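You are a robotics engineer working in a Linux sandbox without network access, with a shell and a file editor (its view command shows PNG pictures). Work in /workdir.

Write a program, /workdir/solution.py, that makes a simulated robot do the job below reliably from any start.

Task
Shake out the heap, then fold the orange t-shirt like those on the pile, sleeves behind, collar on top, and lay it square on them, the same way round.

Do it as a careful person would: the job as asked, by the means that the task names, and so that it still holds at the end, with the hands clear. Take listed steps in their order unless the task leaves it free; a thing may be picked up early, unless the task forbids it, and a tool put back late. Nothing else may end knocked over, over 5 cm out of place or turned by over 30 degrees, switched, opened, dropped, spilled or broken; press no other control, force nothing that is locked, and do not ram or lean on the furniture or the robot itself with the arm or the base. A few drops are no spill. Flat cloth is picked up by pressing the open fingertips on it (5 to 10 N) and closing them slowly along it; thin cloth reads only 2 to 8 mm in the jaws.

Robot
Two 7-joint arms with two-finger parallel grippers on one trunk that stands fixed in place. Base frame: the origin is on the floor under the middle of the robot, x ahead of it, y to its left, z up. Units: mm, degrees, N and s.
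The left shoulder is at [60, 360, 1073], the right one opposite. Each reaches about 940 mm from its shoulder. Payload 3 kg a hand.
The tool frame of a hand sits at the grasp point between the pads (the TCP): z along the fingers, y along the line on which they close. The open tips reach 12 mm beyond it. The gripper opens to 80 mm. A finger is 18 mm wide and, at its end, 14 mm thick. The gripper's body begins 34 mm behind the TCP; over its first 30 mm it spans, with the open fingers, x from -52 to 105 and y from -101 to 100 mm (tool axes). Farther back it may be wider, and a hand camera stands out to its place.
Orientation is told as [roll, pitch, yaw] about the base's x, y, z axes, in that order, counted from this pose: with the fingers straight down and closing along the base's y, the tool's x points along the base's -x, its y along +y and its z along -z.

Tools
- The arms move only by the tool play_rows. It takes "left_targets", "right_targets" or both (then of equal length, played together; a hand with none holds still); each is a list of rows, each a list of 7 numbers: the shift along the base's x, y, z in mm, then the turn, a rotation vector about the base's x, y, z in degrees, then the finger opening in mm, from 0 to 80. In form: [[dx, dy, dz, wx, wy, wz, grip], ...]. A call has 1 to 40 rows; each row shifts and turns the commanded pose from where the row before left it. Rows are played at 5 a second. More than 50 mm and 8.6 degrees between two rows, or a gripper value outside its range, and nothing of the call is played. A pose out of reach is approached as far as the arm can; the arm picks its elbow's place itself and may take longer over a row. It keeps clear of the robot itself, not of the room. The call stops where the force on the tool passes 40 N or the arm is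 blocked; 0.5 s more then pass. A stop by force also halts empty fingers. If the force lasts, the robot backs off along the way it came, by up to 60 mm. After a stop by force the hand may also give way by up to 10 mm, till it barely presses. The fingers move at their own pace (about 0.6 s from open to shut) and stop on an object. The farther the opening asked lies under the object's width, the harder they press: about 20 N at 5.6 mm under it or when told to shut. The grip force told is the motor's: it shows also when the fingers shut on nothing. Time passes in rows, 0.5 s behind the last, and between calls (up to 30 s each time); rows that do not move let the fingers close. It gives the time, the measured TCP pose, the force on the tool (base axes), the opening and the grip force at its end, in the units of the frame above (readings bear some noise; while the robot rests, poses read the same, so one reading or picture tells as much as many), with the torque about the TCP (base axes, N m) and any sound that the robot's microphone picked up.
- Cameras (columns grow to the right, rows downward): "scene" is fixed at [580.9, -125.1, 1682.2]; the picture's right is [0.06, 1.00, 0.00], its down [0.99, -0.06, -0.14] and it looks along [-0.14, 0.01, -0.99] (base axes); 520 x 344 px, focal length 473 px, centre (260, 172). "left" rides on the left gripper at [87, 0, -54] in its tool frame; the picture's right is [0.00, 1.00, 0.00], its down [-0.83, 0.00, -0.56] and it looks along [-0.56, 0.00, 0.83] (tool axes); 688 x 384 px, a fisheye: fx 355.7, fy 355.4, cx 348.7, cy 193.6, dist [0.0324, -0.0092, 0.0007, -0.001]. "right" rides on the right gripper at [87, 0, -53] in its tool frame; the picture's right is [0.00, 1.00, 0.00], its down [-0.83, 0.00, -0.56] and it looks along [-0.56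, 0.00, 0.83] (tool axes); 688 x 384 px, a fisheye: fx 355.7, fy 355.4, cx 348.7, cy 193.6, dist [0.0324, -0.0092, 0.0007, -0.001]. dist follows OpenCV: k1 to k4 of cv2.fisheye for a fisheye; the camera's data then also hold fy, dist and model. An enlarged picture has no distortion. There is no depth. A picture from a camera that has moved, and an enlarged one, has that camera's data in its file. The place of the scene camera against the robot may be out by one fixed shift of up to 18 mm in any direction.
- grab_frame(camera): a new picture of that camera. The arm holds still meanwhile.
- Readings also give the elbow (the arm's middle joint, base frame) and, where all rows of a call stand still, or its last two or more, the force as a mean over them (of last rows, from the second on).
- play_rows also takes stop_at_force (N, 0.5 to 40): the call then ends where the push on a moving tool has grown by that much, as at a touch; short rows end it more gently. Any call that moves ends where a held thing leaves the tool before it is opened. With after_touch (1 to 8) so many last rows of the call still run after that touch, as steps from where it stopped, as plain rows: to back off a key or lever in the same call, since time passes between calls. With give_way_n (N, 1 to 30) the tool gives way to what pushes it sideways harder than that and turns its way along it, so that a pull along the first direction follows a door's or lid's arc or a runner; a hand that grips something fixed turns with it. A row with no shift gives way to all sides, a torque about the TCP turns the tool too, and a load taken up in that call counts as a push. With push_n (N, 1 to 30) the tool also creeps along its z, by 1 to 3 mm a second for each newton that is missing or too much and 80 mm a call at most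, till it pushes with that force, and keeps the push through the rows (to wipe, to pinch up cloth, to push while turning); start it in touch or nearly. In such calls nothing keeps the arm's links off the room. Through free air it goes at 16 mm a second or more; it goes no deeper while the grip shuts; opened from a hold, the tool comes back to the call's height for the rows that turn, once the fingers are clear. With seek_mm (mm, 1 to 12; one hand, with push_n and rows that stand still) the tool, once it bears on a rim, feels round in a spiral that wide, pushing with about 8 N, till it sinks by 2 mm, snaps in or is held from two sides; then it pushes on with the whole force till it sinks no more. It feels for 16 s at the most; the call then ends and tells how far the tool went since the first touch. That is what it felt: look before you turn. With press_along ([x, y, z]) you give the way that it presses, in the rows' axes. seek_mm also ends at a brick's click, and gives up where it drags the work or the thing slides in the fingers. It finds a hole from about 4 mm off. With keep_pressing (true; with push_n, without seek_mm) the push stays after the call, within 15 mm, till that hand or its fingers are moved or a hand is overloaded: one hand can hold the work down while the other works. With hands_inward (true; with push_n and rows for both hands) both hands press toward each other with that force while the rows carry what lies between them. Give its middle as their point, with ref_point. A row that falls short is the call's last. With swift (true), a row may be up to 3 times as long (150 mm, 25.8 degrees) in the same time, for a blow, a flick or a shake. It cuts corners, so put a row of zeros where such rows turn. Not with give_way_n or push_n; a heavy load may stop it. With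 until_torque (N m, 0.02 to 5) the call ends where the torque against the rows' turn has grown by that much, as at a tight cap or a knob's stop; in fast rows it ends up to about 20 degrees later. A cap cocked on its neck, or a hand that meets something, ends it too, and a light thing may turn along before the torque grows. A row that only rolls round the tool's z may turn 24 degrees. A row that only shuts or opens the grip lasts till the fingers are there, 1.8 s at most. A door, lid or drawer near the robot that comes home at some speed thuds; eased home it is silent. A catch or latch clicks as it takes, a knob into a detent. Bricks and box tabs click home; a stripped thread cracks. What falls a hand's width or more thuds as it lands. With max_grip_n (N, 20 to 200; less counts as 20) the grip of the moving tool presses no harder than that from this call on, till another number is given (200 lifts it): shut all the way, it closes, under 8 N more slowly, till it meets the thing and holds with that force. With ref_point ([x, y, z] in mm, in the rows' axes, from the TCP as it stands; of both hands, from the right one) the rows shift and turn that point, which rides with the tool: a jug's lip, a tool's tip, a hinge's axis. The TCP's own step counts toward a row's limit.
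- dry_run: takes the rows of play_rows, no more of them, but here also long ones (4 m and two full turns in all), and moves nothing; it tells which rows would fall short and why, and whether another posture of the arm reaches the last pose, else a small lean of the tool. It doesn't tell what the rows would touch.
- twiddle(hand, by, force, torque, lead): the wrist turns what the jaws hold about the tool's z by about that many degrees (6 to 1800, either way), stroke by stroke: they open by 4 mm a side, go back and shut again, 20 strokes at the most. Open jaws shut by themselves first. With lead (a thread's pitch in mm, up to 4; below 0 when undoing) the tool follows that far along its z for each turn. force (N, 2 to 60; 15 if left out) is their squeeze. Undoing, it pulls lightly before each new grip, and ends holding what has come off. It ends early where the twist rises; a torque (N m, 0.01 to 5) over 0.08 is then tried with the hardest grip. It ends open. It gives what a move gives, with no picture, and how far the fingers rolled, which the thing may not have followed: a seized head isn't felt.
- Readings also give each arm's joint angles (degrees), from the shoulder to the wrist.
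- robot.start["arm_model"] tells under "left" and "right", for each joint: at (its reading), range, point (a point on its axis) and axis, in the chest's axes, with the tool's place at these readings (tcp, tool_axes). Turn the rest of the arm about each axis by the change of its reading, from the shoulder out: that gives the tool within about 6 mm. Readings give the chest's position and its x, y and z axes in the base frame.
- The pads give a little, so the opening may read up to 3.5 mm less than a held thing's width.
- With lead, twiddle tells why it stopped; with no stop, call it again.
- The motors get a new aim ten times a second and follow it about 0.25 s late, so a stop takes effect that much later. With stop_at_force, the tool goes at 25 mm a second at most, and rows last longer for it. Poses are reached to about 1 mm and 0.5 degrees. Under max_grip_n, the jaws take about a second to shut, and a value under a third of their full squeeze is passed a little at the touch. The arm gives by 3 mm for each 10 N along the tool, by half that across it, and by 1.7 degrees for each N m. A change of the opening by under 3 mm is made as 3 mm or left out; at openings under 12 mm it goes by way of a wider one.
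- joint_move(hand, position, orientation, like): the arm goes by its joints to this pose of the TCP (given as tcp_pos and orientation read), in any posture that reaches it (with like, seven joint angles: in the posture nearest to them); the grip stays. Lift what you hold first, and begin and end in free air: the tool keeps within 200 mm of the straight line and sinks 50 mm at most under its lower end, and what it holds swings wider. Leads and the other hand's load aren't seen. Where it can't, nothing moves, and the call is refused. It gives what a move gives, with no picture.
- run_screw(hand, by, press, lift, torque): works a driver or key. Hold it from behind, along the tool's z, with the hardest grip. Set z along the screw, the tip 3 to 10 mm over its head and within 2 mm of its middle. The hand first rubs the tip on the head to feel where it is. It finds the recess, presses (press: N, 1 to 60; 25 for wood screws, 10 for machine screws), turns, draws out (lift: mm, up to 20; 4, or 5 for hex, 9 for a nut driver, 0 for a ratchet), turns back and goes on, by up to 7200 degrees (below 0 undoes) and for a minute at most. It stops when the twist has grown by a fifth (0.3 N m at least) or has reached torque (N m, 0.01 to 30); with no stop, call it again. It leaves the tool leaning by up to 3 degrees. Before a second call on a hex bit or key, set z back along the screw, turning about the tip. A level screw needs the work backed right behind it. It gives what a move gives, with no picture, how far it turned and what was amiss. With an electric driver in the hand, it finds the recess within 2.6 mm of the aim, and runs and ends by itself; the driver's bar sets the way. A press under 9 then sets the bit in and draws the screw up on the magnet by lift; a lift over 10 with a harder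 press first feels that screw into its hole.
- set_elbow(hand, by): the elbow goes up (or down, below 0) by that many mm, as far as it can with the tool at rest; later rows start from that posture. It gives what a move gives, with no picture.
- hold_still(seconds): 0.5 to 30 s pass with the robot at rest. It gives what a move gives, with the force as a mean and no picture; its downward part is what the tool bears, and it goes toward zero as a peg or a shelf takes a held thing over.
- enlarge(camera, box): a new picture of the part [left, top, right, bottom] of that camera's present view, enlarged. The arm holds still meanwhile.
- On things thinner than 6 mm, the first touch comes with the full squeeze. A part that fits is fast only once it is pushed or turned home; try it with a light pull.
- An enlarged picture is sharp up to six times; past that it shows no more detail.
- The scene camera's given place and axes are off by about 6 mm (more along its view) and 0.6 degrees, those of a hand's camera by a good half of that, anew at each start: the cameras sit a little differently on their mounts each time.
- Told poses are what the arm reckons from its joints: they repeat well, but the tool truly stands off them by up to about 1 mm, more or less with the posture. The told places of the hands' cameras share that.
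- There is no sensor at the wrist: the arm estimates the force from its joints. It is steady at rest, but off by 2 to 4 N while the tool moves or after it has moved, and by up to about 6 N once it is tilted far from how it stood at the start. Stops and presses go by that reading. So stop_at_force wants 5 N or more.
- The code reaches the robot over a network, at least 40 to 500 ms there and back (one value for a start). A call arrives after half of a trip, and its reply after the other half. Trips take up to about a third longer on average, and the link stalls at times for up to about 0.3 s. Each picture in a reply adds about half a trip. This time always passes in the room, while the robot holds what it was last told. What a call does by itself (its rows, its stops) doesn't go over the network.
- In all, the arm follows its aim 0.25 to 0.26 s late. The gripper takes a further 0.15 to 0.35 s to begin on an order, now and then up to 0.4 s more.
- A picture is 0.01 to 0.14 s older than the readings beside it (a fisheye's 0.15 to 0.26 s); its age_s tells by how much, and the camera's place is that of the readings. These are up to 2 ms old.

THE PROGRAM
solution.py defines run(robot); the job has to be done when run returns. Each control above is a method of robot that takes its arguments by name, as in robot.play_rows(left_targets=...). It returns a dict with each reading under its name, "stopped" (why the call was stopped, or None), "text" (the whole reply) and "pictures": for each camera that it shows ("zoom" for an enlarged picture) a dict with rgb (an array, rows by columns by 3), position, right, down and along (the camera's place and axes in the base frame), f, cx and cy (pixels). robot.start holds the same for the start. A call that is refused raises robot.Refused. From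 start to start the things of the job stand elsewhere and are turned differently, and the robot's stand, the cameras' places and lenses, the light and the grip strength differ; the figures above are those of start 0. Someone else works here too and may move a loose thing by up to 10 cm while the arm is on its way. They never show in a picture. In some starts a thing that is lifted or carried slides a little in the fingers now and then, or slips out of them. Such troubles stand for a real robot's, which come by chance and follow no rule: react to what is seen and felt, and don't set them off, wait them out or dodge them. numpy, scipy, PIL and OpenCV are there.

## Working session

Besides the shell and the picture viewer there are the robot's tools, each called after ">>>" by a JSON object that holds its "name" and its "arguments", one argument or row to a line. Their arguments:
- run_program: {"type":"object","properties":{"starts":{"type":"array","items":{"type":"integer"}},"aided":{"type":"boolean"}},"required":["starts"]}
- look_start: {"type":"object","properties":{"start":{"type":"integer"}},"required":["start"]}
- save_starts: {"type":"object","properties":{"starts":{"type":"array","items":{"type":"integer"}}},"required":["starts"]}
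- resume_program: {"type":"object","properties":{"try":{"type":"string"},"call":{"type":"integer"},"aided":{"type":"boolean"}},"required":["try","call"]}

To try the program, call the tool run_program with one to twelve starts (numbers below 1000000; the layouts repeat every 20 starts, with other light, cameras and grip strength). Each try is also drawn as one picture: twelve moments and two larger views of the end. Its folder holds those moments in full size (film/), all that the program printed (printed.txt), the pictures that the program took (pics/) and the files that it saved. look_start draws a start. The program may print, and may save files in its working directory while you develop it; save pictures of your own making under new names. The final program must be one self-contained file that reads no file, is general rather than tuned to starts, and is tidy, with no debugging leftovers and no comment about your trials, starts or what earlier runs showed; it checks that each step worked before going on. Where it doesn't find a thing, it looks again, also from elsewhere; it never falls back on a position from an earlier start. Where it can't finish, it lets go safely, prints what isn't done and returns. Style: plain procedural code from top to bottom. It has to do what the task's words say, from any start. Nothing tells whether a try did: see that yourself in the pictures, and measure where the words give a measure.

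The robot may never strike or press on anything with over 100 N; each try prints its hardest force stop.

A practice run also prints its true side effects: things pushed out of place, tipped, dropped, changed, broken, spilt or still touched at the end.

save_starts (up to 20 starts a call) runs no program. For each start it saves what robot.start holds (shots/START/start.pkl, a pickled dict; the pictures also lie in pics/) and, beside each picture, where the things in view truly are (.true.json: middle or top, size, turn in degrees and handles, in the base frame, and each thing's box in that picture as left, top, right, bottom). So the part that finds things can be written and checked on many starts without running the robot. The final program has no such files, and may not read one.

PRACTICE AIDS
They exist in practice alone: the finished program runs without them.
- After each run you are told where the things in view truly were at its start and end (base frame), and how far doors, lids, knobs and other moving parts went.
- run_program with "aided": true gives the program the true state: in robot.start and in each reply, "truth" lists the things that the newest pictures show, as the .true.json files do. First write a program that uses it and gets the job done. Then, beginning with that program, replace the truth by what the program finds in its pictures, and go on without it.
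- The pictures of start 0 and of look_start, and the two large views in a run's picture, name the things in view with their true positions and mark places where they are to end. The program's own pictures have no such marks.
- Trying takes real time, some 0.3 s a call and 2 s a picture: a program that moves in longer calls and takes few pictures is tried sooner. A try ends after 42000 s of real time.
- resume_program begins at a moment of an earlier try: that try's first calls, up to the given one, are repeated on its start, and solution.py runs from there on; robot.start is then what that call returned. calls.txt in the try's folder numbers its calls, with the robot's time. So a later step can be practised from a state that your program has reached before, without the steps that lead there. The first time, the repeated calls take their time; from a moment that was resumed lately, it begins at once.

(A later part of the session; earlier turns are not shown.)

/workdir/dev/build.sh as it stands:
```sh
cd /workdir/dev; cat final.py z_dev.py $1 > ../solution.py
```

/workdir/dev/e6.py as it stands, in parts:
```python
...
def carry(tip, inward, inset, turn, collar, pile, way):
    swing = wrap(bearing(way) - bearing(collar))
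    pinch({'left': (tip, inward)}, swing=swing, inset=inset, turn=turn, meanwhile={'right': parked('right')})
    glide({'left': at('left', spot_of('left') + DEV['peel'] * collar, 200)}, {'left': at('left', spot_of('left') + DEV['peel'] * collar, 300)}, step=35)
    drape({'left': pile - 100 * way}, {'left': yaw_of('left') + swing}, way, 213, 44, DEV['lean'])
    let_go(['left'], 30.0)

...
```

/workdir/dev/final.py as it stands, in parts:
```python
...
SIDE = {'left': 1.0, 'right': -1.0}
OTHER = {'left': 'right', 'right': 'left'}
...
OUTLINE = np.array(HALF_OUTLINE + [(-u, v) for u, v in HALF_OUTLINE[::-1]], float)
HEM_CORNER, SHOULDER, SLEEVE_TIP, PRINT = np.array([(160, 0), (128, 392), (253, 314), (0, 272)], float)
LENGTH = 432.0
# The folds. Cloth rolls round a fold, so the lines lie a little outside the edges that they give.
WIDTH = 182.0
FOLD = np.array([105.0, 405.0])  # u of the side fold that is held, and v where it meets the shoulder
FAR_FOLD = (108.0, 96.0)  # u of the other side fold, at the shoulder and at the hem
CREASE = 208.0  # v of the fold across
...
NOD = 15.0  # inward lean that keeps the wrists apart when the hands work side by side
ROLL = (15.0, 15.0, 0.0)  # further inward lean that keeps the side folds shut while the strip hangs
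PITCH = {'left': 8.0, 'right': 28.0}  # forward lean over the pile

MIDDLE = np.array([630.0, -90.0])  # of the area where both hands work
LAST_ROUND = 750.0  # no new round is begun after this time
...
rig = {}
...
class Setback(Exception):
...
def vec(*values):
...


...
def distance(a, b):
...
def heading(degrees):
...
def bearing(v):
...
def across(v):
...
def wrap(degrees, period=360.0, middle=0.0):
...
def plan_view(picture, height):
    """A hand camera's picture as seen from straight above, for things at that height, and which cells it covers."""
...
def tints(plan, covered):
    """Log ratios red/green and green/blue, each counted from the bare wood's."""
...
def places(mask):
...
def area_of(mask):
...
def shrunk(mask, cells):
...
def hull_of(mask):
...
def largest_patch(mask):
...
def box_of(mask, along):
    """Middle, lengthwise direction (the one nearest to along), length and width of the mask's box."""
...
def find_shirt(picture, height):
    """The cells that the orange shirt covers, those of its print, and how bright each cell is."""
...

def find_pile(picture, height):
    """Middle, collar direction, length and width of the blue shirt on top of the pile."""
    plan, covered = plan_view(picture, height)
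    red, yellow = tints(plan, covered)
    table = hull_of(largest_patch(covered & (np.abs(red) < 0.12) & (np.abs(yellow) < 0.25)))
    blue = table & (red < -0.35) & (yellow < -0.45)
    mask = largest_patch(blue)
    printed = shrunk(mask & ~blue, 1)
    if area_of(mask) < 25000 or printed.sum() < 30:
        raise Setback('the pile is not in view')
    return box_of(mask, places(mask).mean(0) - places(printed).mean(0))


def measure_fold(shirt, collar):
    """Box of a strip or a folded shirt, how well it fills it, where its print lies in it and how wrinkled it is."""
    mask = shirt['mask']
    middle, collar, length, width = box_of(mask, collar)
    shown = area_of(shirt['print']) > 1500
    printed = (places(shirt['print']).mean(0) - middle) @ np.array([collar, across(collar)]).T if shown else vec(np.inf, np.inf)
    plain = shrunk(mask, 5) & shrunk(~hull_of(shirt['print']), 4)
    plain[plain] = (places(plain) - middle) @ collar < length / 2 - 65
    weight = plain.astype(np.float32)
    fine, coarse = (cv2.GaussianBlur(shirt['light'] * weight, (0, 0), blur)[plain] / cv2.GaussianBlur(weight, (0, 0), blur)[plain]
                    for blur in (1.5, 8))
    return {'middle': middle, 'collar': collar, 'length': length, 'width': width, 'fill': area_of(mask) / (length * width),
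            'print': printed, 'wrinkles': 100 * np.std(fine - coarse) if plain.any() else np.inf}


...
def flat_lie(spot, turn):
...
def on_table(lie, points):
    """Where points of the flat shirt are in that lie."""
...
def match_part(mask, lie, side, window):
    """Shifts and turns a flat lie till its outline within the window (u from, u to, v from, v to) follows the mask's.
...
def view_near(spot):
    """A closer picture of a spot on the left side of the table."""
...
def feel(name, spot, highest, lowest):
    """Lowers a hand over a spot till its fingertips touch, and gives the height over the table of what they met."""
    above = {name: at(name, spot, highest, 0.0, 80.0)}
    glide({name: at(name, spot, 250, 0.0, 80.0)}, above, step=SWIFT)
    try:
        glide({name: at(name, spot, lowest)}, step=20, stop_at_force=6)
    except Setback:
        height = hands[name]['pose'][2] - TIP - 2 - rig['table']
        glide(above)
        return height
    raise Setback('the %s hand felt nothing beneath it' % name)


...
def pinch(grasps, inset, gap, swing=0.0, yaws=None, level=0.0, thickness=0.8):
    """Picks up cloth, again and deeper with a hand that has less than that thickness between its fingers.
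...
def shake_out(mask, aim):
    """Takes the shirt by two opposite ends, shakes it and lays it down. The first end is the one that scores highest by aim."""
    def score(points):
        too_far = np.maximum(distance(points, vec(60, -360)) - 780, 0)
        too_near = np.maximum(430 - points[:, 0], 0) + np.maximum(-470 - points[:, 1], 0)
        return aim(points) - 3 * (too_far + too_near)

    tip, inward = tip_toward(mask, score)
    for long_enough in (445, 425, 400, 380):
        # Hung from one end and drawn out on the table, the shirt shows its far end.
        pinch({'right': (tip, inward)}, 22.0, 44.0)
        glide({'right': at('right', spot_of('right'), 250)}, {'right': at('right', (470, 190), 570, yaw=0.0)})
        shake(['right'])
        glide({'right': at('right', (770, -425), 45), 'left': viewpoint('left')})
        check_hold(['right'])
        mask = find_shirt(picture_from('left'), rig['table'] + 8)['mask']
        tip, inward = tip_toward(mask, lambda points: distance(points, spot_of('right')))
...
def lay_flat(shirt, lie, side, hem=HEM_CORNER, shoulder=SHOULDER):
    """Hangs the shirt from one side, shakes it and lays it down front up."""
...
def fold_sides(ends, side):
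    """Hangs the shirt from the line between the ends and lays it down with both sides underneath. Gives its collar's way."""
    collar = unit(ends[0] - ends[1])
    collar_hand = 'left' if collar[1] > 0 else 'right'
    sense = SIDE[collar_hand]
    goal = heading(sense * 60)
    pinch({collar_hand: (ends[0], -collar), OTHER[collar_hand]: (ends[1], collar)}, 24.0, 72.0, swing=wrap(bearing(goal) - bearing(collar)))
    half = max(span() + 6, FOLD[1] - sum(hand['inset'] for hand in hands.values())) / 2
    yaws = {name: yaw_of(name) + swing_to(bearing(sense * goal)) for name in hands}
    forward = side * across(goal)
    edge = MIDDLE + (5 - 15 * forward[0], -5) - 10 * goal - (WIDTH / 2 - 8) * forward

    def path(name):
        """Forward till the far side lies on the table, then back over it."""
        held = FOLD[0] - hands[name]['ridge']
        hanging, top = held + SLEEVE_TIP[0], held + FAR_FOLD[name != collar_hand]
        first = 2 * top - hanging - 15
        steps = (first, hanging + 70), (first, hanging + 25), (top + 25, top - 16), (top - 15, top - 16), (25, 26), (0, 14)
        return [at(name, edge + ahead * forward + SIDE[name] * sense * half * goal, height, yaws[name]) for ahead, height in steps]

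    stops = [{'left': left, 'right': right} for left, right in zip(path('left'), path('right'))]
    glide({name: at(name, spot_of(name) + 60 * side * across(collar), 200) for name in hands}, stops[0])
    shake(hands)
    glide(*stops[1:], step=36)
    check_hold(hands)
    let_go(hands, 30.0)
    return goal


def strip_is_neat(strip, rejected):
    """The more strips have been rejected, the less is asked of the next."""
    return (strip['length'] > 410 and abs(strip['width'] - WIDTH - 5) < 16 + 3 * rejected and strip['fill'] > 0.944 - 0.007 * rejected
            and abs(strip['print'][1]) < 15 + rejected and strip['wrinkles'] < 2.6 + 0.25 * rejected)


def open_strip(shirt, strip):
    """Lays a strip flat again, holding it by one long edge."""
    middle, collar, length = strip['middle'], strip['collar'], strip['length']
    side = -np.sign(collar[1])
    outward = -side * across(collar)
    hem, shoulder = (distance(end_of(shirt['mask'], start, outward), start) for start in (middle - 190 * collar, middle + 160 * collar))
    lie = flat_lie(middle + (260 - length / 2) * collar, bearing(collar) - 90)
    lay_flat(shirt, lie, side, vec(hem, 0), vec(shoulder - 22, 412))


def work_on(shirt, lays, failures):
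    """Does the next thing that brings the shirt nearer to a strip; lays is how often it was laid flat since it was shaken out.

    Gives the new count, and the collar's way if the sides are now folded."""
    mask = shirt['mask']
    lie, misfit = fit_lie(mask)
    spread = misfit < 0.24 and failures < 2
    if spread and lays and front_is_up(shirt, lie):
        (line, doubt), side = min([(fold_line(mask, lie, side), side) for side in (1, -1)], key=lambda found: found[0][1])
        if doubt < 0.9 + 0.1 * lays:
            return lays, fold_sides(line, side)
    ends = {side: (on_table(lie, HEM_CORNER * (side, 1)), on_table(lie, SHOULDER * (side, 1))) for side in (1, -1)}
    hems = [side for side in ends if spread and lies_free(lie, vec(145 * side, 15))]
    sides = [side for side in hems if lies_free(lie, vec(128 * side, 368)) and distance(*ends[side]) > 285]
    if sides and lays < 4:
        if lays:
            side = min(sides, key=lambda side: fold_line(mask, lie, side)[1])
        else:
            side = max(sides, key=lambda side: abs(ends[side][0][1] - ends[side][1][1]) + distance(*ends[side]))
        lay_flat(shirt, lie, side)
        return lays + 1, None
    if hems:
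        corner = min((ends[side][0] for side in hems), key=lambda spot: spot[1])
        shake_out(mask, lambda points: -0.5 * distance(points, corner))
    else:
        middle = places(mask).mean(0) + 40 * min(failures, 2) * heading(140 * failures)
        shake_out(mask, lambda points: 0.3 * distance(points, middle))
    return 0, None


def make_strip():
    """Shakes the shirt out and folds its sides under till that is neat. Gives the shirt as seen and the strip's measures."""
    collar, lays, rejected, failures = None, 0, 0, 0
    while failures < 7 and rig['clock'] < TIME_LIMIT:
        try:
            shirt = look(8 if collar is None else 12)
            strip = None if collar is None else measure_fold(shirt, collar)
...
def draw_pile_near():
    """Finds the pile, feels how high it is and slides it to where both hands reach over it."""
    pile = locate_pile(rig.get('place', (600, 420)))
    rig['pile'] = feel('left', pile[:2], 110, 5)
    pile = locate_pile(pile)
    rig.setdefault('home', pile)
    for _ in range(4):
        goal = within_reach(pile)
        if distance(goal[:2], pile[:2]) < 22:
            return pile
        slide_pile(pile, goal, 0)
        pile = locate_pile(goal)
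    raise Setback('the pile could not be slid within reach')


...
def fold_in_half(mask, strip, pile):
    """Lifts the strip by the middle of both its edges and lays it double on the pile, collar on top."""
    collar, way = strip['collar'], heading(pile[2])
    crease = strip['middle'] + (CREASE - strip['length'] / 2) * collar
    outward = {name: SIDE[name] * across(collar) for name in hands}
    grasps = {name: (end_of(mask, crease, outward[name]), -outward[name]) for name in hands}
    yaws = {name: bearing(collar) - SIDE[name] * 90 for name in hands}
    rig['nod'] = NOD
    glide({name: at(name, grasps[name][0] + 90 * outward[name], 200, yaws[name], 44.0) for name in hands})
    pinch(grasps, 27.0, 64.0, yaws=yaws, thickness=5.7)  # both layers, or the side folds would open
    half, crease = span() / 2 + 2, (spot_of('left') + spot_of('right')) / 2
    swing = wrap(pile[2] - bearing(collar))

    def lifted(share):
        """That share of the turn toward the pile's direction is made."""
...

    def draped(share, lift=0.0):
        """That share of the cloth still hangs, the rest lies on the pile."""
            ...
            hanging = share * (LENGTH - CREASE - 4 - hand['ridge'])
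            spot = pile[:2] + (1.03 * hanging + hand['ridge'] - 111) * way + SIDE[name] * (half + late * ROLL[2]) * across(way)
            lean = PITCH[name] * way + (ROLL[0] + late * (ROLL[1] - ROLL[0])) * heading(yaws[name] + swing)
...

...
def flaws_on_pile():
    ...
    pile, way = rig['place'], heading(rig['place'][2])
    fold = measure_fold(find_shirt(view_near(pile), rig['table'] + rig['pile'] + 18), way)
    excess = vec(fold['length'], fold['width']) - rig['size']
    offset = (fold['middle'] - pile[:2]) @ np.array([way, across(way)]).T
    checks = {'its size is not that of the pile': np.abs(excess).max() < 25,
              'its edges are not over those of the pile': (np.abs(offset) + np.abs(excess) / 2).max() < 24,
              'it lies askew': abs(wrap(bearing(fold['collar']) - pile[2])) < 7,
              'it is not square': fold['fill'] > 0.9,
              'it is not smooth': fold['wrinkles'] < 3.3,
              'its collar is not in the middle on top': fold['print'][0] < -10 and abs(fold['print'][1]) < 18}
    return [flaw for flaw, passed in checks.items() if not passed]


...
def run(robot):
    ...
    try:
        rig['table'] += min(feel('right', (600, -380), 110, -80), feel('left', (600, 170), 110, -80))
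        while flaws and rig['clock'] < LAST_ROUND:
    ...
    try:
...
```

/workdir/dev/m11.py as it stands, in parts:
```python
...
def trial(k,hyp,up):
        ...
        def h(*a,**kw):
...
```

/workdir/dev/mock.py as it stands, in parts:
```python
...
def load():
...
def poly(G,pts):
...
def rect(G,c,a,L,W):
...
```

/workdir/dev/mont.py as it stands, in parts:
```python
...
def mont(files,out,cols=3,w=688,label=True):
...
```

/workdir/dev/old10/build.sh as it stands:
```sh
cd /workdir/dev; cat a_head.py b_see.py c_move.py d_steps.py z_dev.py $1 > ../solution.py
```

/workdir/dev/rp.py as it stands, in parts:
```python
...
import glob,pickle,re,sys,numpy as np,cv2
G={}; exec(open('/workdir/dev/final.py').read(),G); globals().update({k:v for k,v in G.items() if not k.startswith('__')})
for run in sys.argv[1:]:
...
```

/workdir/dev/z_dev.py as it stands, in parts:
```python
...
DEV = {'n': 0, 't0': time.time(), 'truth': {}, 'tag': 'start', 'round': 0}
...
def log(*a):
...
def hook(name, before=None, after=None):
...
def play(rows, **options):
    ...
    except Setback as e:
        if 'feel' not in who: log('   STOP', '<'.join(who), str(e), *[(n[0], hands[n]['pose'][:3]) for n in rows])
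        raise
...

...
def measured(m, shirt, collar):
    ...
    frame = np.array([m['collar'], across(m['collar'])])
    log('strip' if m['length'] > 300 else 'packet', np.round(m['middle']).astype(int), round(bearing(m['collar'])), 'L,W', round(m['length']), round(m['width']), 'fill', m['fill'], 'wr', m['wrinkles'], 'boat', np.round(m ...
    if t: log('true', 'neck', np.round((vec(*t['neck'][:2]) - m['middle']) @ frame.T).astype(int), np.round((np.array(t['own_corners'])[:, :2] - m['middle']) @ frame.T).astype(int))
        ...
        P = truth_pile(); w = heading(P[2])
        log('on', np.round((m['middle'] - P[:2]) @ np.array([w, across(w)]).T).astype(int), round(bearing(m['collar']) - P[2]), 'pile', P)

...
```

```bash
cd /workdir; mkdir -p dev/old11; cp dev/final.py dev/z_dev.py dev/e11.py dev/old11/; python3 - <<'E'
p='dev/final.py'; s=open(p).read()
def rep(a,b,n=1):
    global s
    assert s.count(a)==n,(s.count(a),a)
    s=s.replace(a,b)
rep("""HEM_CORNER, SHOULDER, SLEEVE_TIP, PRINT = np.array([(160, 0), (128, 392), (253, 314), (0, 272)], float)""",
"""HEM_CORNER, SHOULDER, SLEEVE_TIP, NECK, PRINT = np.array([(160, 0), (128, 392), (253, 314), (0, 425), (0, 272)], float)""")
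rep("""WIDTH = 182.0
FOLD = np.array([105.0, 405.0])""","""WIDTH = 174.0
FOLD = np.array([88.0, 414.0])""")
rep("FAR_FOLD = (108.0, 96.0)","FAR_FOLD = (112.0, 104.0)")
rep("ROLL = (15.0, 15.0, 0.0)","SIDES_GAP = 72.0\nROLL = (15.0, 15.0, 0.0)")
rep("""PITCH = {'left': 8.0, 'right': 28.0}  # forward lean over the pile
""","""PITCH = {'left': 8.0, 'right': 28.0}  # forward lean over the pile
DRIFT = (6.0, 1.5)  # how far the cloth settles to the left of the hands' track there, and how far it turns
""")
rep('''def find_pile(picture, height):
    """Middle, collar direction, length and width of the blue shirt on top of the pile."""
    plan, covered = plan_view(picture, height)
    red, yellow = tints(plan, covered)
    table = hull_of(largest_patch(covered & (np.abs(red) < 0.12) & (np.abs(yellow) < 0.25)))
    blue = table & (red < -0.35) & (yellow < -0.45)
    mask = largest_patch(blue)
''','''def blue_on_table(picture, height):
    plan, covered = plan_view(picture, height)
    red, yellow = tints(plan, covered)
    table = hull_of(largest_patch(covered & (np.abs(red) < 0.12) & (np.abs(yellow) < 0.25)))
    return table & (red < -0.35) & (yellow < -0.45)


def find_pile(picture, height):
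    """Middle, collar direction, length and width of the blue shirt on top of the pile."""
    blue = blue_on_table(picture, height)
    mask = largest_patch(blue)
''')
rep('''    """Box of a strip or a folded shirt, how well it fills it, where its print lies in it and how wrinkled it is."""
    mask = shirt['mask']
    middle, collar, length, width = box_of(mask, collar)
''','''    """Box of a strip or a folded shirt, how well it fills it, where its print and neck lie in it and how wrinkled it is."""
    mask = shirt['mask']
    middle, collar, length, width = box_of(mask, collar)
    lie = flat_lie(middle + (length / 2 - LENGTH + 260) * collar, bearing(collar) - 90)
    top, distortion = match_part(mask, lie, 1, (-72, 72, 390, 460))
''')
rep("""'fill': area_of(mask) / (length * width),
            'print': printed,""","""'fill': area_of(mask) / (length * width),
            'lie': lie, 'neck': (on_table(top, NECK) - middle) @ across(collar), 'distortion': distortion,
            'print': printed,""")
rep("""    middle, collar, length = strip['middle'], strip['collar'], strip['length']
""","""    middle, collar = strip['middle'], strip['collar']
""")
rep("""    lie = flat_lie(middle + (260 - length / 2) * collar, bearing(collar) - 90)
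    lay_flat(shirt, lie, side,""","""    lay_flat(shirt, strip['lie'], side,""")
rep("step=20, stop_at_force=6)","step=2, stop_at_force=6)")
rep("feel('right', (600, -380), 110, -80), feel('left', (600, 170), 110, -80)","feel('right', (600, -380), 40, -38), feel('left', (600, 170), 40, -38)")
rep("feel('left', pile[:2], 110, 5)","feel('left', pile[:2], 80, 5)")
rep("for long_enough in (445, 425, 400, 380):","for long_enough in (450, 438, 400):")
rep("""    else:
        middle = places(mask).mean(0) + 40 * min(failures, 2) * heading(140 * failures)
        shake_out(mask, lambda points: 0.3 * distance(points, middle))
    return 0, None
""","""        return 0, None
    middle = places(mask).mean(0) + 40 * min(failures, 2) * heading(140 * failures)
    variances, axes = np.linalg.eigh(np.cov(places(mask).T))
    if variances[1] > 85 ** 2:  # drawn out but still rolled up: it opens only when it hangs from its side
        shake_out(mask, lambda points: np.abs((points - middle) @ axes) @ (0.5, -0.3))
    else:
        shake_out(mask, lambda points: 0.3 * distance(points, middle))
    return 0, None
""")
rep("""    pinch({collar_hand: (ends[0], -collar), OTHER[collar_hand]: (ends[1], collar)}, 24.0, 72.0, swing=wrap(bearing(goal) - bearing(collar)))
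""","""    grasps = {collar_hand: (ends[0], -collar), OTHER[collar_hand]: (ends[1], collar)}
    pinch(grasps, 24.0, SIDES_GAP, swing=wrap(bearing(goal) - bearing(collar)), thickness=2.7)  # both the front and the back
""")
rep("""    return (strip['length'] > 410 and abs(strip['width'] - WIDTH - 5) < 16 + 3 * rejected and strip['fill'] > 0.944 - 0.007 * rejected
            and abs(strip['print'][1]) < 15 + rejected and strip['wrinkles'] < 2.6 + 0.25 * rejected)
""","""    return (strip['length'] > 410 and abs(strip['width'] - WIDTH) < 13 + 2 * rejected and strip['fill'] > 0.94 - 0.006 * rejected
            and abs(strip['neck']) < 13 + rejected and strip['distortion'] < 2.8 + 0.2 * rejected
            and abs(strip['print'][1]) < 16 + rejected and strip['wrinkles'] < 4.5)
""")
rep("""    collar, way = strip['collar'], heading(pile[2])
""","""    collar, way = strip['collar'], heading(pile[2] - DRIFT[1])
""")
rep("swing = wrap(pile[2] - bearing(collar))\n","swing = wrap(bearing(way) - bearing(collar))\n")
rep("+ SIDE[name] * (half + late * ROLL[2]) * across(way)","+ (SIDE[name] * (half + late * ROLL[2]) - DRIFT[0]) * across(way)")
rep("""    fold = measure_fold(find_shirt(view_near(pile), rig['table'] + rig['pile'] + 18), way)
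""","""    picture, height = view_near(pile), rig['table'] + rig['pile'] + 18
    shirt = find_shirt(picture, height)
    fold = measure_fold(shirt, way)
    uncovered = blue_on_table(picture, height) & shrunk(~hull_of(shirt['mask']), 11)
""")
rep("""(np.abs(offset) + np.abs(excess) / 2).max() < 24,""","""(np.abs(offset) + np.abs(excess) / 2).max() < 24 and area_of(uncovered) < 800,""")
rep("fold['fill'] > 0.9,","fold['fill'] > 0.875,")
rep("fold['wrinkles'] < 3.3,","fold['wrinkles'] < 4.8 and fold['distortion'] < 3.2,")
rep("fold['print'][0] < -10 and abs(fold['print'][1]) < 18}","fold['print'][0] < -10 and abs(fold['print'][1]) < 22 and abs(fold['neck']) < 19}")
open(p,'w').write(s)

p='dev/z_dev.py'; s=open(p).read()
rep("'boat', np.round(m['print']), 'top'","'boat', np.round(m['print']), 'nk', round(m['neck']), 'ds', m['distortion'], 'top'")
rep("round(bearing(m['collar']) - P[2]), 'pile', P)","round(bearing(m['collar']) - P[2]), 'pile', P, 'own', np.round((m['middle'] - rig['place'][:2]) @ np.array([w, across(w)]).T).astype(int))")
rep("        if 'feel' not in who: log('   STOP', '<'.join(who), str(e),","        log('   STOP' if 'feel' not in who else '   touch', '<'.join(who), str(e),")
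open(p,'w').write(s)
E
cat > dev/e12.py <<'E'

ORDER = [0, 2, 3, 9, 1, 17, 13, 5, 7, 11, 12, 14, 4, 10, 6, 18, 8, 15, 16, 19]
DEV.update(redo=4300, no_round=5200, no_step=7400, strips=0)
def variant(v, r):
    global ROLL
    ROLL = [(15.0, 15.0, 0.0), (24.0, 15.0, 0.0)][(ORDER.index(v) + r) % 2]
    log('variant', ROLL)
def gap_variant(*a):
    global SIDES_GAP
    SIDES_GAP = [72.0, 62.0][(ORDER.index(DEV['v']) // 2 + DEV['strips']) % 2]; DEV['strips'] += 1
hook('fold_sides', before=gap_variant)
E
sh dev/build.sh e12.py; cat dev/m11.py | head -70; grep -n "260" dev/final.py
```

```text
from mock import *
D='/tmp/mock%d'%os.getpid(); os.makedirs(D,exist_ok=True); os.chdir(D)
PILES={0:(594,464,24),1:(597,464,-29),2:(650,445,-2),3:(632,390,32),4:(624,480,-19),5:(629,476,-18),6:(630,390,25),7:(643,456,-21),8:(625,437,27),9:(593,415,-9),10:(621,396,21),11:(563,382,-2),13:(647,392,9),17:(604,434,26),18:(624,391,11)}
import arms,mock
mock.body=lambda h,q:arms.body(h,q)[0]
def jm(s,hand,position,orientation,like):
    s.P[hand]=np.array(position,float); s.T[hand]=geo.ori(*orientation); s.q[hand]=geo.ik(hand,s.P[hand],s.T[hand],like)[0]; return s.reply()
Robot.joint_move=jm
_pr=Robot.play_rows
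def pr(s,left_targets=None,right_targets=None,**o):
    if o.get('stop_at_force')==6:
        h='left' if left_targets else 'right'; s.P[h][2]=752+44*(s.P[h][1]>230); s.t+=5
        r=s.reply(); r['stopped']='touch'; return r
    s.floor=754.6+44*(s.M['state']=='packet')
    r=_pr(s,left_targets,right_targets,**o)
    for h in s.q: r[h+'_finger_gap']=max(s.g[h],7)
    return r
Robot.play_rows=pr
def trial(k,hyp,up):
    print('== layout',k,'hyp',hyp,'up',up); open('log.txt','w')
    G=load(); R=Robot(k); vec=G['vec']; M=R.M={'pile':vec(*PILES[k]),'state':'heap','strips':0}
    G['save']=lambda *a:None; G['front_is_up']=lambda *a:up or M['state']!='diag'
    def after(name,f):
        g=G[name]
        def h(*a,**kw):
            r=g(*a,**kw); f(r,*a); return r
        G[name]=h
    after('slide_pile',lambda r,p,g,l:M.update(pile=g)); after('shake_out',lambda *a:M.update(state='diag')); after('lay_flat',lambda *a:M.update(state='flat'))
    after('fold_sides',lambda r,*a:M.update(state='strip',collar=r,strips=M['strips']+1)); after('fold_in_half',lambda *a:M.update(state='packet'))
    def off(*a): M.update(state='heap'); G['DEV']['redo']=0
    after('carry_to_middle',off)
    def fp(*a):
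        if M['state']=='packet': raise G['Setback']('hidden')
        return (M['pile'][:2],G['heading'](M['pile'][2]),213,177)
    G['find_pile']=fp
    def patch():
        f=sys._getframe(2); tag=M['state']
        if tag=='heap':
            if f.f_code.co_name!='shake_out': return poly(G,[(520,-200),(700,-240),(710,-80),(560,-30)]),None
            e=G['spot_of']('right'); d=G['unit'](vec(470,190)-e); M['n']=M.get('n',0)+1; L=490 if M['n']>1 else 400
            return poly(G,[e,e+300*d+60*G['across'](d),e+L*d,e+300*d-60*G['across'](d)]),None
        if tag=='flat': return G['silhouette'](vec(635,-25+(44,-44)[hyp%2],(0,180)[hyp%2],(0,180)[k//2%2],128))>0,None
        if tag=='diag':
            a,b=vec(440,215),vec(440,-255); A,C=vec(145,15),vec(-235,310)
            g=[(A,C),(C,A),(A*(-1,1),C*(-1,1)),(C*(-1,1),A*(-1,1)),(C,C*(-1,1))][hyp]
            n=-G['across'](G['unit'](g[1]-g[0])); lie=vec(0,0,G['bearing'](b-a)-G['bearing'](g[1]-g[0]),G['bearing'](n),g[0]@n)
            lie[:2]=(a+b)/2-G['on_table'](lie,(g[0]+g[1])/2); return G['silhouette'](lie)>0,None
        if tag=='strip': return rect(G,vec(615,-95),M['collar'],428,186 if M['strips']>1 else 230),vec(615,-95)+60*M['collar']
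        w=G['heading'](M['pile'][2]); return rect(G,M['pile'][:2],w,215,182),M['pile'][:2]-35*w
    def fs(p,z):
        m,c=patch()
        return {'mask':m,'print':rect(G,c,vec(1,0),55,55) if c is not None else m&False,'light':np.zeros(G['CELLS'],np.float32)}
    G['find_shirt']=fs
    G['run'](R)
    print('   clock %.0f'%R.t)
    for l in open('log.txt'):
        if any(w in l for w in (' END','File','Error','flaws','SETBACK','felt'))and 'miss' not in l: print(l.rstrip()[:130])
for k in map(int,sys.argv[1:]): trial(k,k%4 if k%3 else (k+1)%4,k%2)
193:    lie = flat_lie(middle + (length / 2 - LENGTH + 260) * collar, bearing(collar) - 90)
231:    return lie[:2] + (folded - (0, 260)) @ np.array([along, across(along)])
752:            if strip and strip['length'] > 385 and strip['width'] < 260:
901:    glide({name: at(name, spot_of(name) + SIDE[name] * 110 * heading(65), 260) for name in hands})
```

```bash
cd /workdir/dev; python3 - <<'E'
s=open('m11.py').read()
s=s.replace("return rect(G,vec(615,-95),M['collar'],428,186 if M['strips']>1 else 230),","return tee(G,vec(615,-95),M['collar'],428,172 if M['strips']>1 else 230),")
s=s.replace("return rect(G,M['pile'][:2],w,215,182),","return tee(G,M['pile'][:2],w,215,182),")
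s=s.replace("def trial(","def tee(G,c,w,L,W):\n    h=[(W/2,-L/2),(W/2,L/2-18),(54,L/2),(30,L/2-12)]; h+=[(-u,v) for u,v in h[::-1]]\n    return poly(G,[c+v*w+u*G['across'](w) for u,v in h])\ndef trial(")
s=s.replace("    G['find_pile']=fp\n","    G['find_pile']=fp; G['blue_on_table']=lambda *a:np.zeros(G['CELLS'],bool)\n")
open('m12.py','w').write(s)
E
timeout 550 python3 m12.py 0 1 2 3 9 17 2>&1 | cut -c1-160 | tail -60
```

```text
   6 186.8 felt 44.0
   7 232.0 flaws []
  10 376.5 felt 44.0
  11 421.7 flaws []
  11 439.8 flaws []
== layout 1 hyp 1 up 1
232 s: folding again, since dev
The shirt lies folded on the pile.
   clock 439
   0   8.0 felt -2.0
   0  15.8 felt -2.0
   6 186.4 felt 44.0
   6 230.0 flaws []
  10 374.5 felt 44.0
  10 418.1 flaws []
  11 436.2 flaws []
== layout 2 hyp 2 up 0
235 s: folding again, since dev
The shirt lies folded on the pile.
   clock 444
   0   8.0 felt -2.0
   0  16.0 felt -2.0
   6 187.6 felt 44.0
   6 233.4 flaws []
  10 378.1 felt 44.0
  11 423.9 flaws []
  11 441.8 flaws []
== layout 3 hyp 0 up 1
234 s: folding again, since dev
The shirt lies folded on the pile.
   clock 439
   0   8.2 felt -2.0
   0  16.2 felt -2.0
   6 187.4 felt 44.0
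   7 231.6 flaws []
  11 374.9 felt 44.0
  11 419.1 flaws []
  11 436.8 flaws []
== layout 9 hyp 2 up 1
234 s: folding again, since dev
The shirt lies folded on the pile.
   clock 441
   0   8.2 felt -2.0
   0  16.0 felt -2.0
   5 186.4 felt 44.0
   6 231.8 flaws []
  10 375.3 felt 44.0
  10 420.7 flaws []
  10 438.2 flaws []
== layout 17 hyp 1 up 1
234 s: folding again, since dev
The shirt lies folded on the pile.
   clock 440
   0   8.2 felt -2.0
   0  16.2 felt -2.0
   6 186.8 felt 44.0
   6 231.8 flaws []
  10 375.1 felt 44.0
  11 420.1 flaws []
  11 437.6 flaws []
```

```bash
cd /workdir; cat > /tmp/ck.py <<'E'
import glob,pickle,re,sys,numpy as np,cv2
G={}; exec(open('/workdir/dev/final.py').read(),G); globals().update({k:v for k,v in G.items() if not k.startswith('__')})
for f in sorted(glob.glob(f'/workdir/runs/016_start*/*_placed.pkl')):
    p,T=pickle.load(open(f,'rb')); P=T['folde_top']
    rig.update(table=738,pile=40,place=vec(*P['centre'][:2],P['yaw']+90),size=vec(212,177)); G['view_near']=lambda s:p
    s=find_shirt(p,796)
    print(f.split('start')[1][:5],area_of(blue_on_table(p,796)),area_of(blue_on_table(p,796)&shrunk(~hull_of(s['mask']),11)),[x[:22] for x in G['flaws_on_pile']()])
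E
python3 /tmp/ck.py
```

```text
20/09 10576.0 10292.0 ['its edges are not over']
20/25 824.0 676.0 ['its size is not that o', 'its edges are not over', 'its collar is not in t']
21/17 13684.0 12912.0 ['its edges are not over']
22/09 13664.0 13448.0 ['its size is not that o', 'its edges are not over']
22/25 11500.0 10804.0 ['its size is not that o', 'its edges are not over']
23/15 13136.0 13072.0 ['its size is not that o', 'its edges are not over', 'its collar is not in t']
25/11 13412.0 13404.0 ['its size is not that o', 'its edges are not over']
27/14 1800.0 660.0 []
32/15 17248.0 13832.0 ['its edges are not over', 'its collar is not in t']
34/11 14612.0 14356.0 ['its edges are not over', 'its collar is not in t']
37/13 13640.0 13632.0 ['its size is not that o', 'its edges are not over']
```

```bash
cd /workdir; cat > /tmp/ck2.py <<'E'
import glob,pickle,re,sys,numpy as np,cv2
sys.path.insert(0,'/workdir/dev'); from mont import mont
G={}; exec(open('/workdir/dev/final.py').read(),G); globals().update({k:v for k,v in G.items() if not k.startswith('__')})
T=[]
for f in sorted(glob.glob(f'/workdir/runs/016_start*/*_placed.pkl'))[:6]:
    p,t=pickle.load(open(f,'rb')); plan,cov=plan_view(p,796); red,yellow=tints(plan,cov)
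    wood=largest_patch(cov&(np.abs(red)<0.12)&(np.abs(yellow)<0.25))
    im=plan.astype(np.uint8)[...,::-1].copy()
    for m,c in ((wood,(0,255,0)),(hull_of(wood),(255,255,255)),(blue_on_table(p,796),(0,0,255))): cv2.drawContours(im,cv2.findContours(m.astype(np.uint8),cv2.RETR_LIST,cv2.CHAIN_APPROX_NONE)[0],-1,c,1)
    T.append(im[::-1,::-1].copy())
mont(T,'/tmp/m.png',3,590)
E
python3 /tmp/ck2.py
```

```text
(no output)
```

View /tmp/m.png

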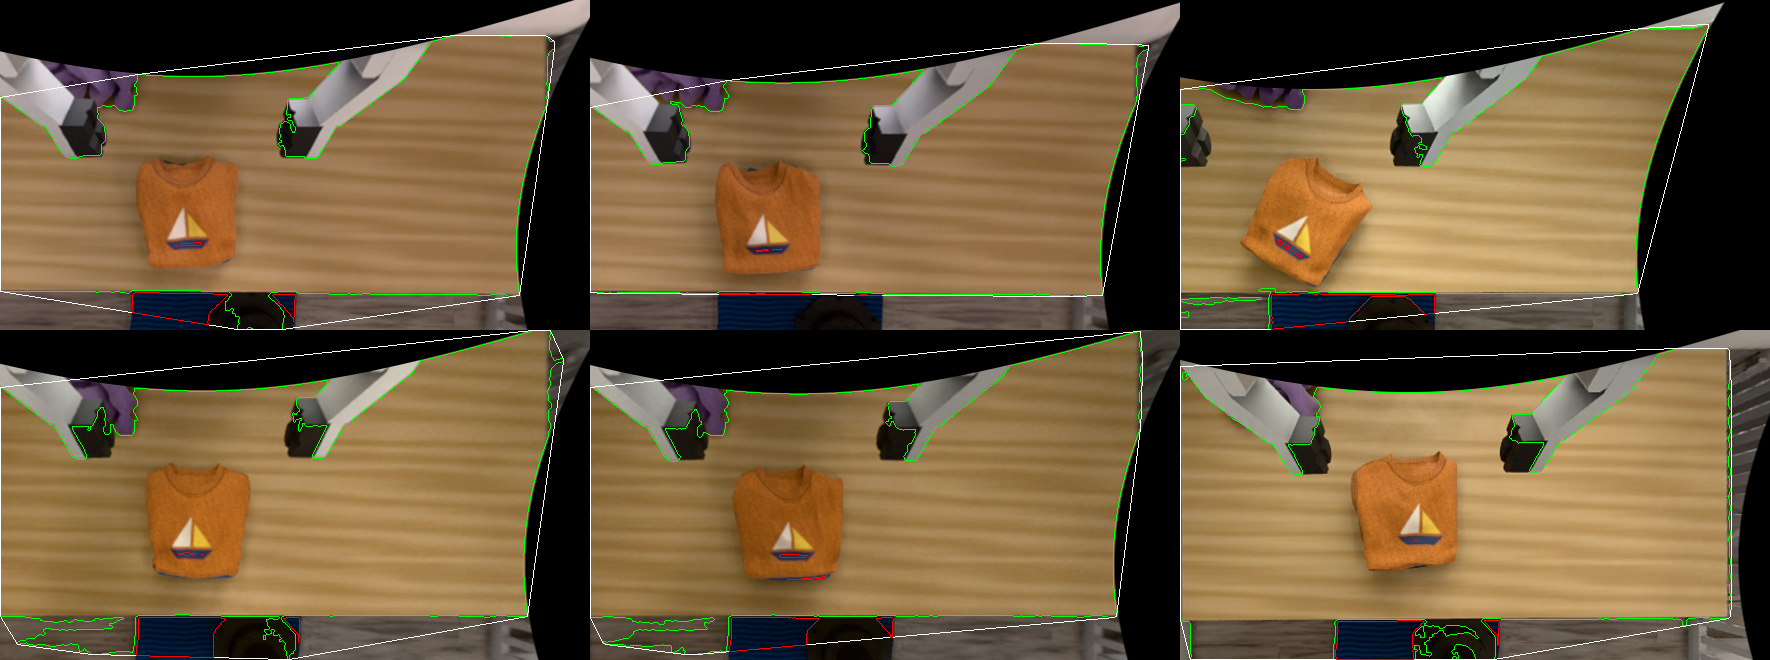

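```bash
cd /workdir; python3 - <<'E'
p='dev/final.py'; s=open(p).read()
a="""    table = hull_of(largest_patch(covered & (np.abs(red) < 0.12) & (np.abs(yellow) < 0.25)))
"""
b="""    wood = covered & (np.abs(red) < 0.1) & (np.abs(yellow) < 0.18)
    table = hull_of(largest_patch(shrunk(wood & (plan[..., 0] > 0.55 * np.median(plan[wood, 0])), 2)))
"""
assert a in s; open(p,'w').write(s.replace(a,b))
E
cat > /tmp/ck3.py <<'E'
import glob,pickle,re,sys,numpy as np,cv2
G={}; exec(open('/workdir/dev/final.py').read(),G); globals().update({k:v for k,v in G.items() if not k.startswith('__')})
n=0; E=[]; S=[]
for f in sorted(glob.glob(f'/workdir/runs/01[456]_start*/*.pkl')):
    if not re.search('_(pile|placed|back).pkl',f): continue
    p,T=pickle.load(open(f,'rb')); P=T.get('folde_top'); n+=1
    if not P or p['position'][1]<100: continue
    pl=T['small']['centre'][2]>785
    b=blue_on_table(p,796 if pl else 772); far=(distance(places(b),vec(*P['centre'][:2]))>165).sum()*4
    if pl: 
        u=area_of(b&shrunk(~hull_of(find_shirt(p,796)['mask']),11))
        if u>0: print('uncovered',f[14:],u)
    else:
        try: r=find_pile(p,772); E.append([*(r[0]-P['centre'][:2]),wrap(bearing(r[1])-P['yaw']-90),r[2],r[3]])
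        except Setback: print('nopile',f[14:],P['centre'],p['position'].round())
    if far>0: S.append(far)
E=np.array(E); print(n,len(E),E.mean(0).round(1),E.std(0).round(1),E.min(0).round(),E.max(0).round(),sorted(S))
E
python3 /tmp/ck3.py
```

```text
uncovered 015_start13/38_back.pkl 4.0
uncovered 016_start22/15_back.pkl 29640.0
108 62 [ -3.6   0.4   0.5 214.6 178.7] [3.4 2.9 0.6 1.8 1.8] [ -9.  -5.  -1. 211. 175.] [  4.   8.   2. 218. 182.] [np.int64(4), np.int64(8), np.int64(12), np.int64(16), np.int64(40), np.int64(48), np.int64(220)]
```

```bash
cd /workdir; sh dev/build.sh e12.py; python3 -c "import solution"
```

```text
(no output)
```

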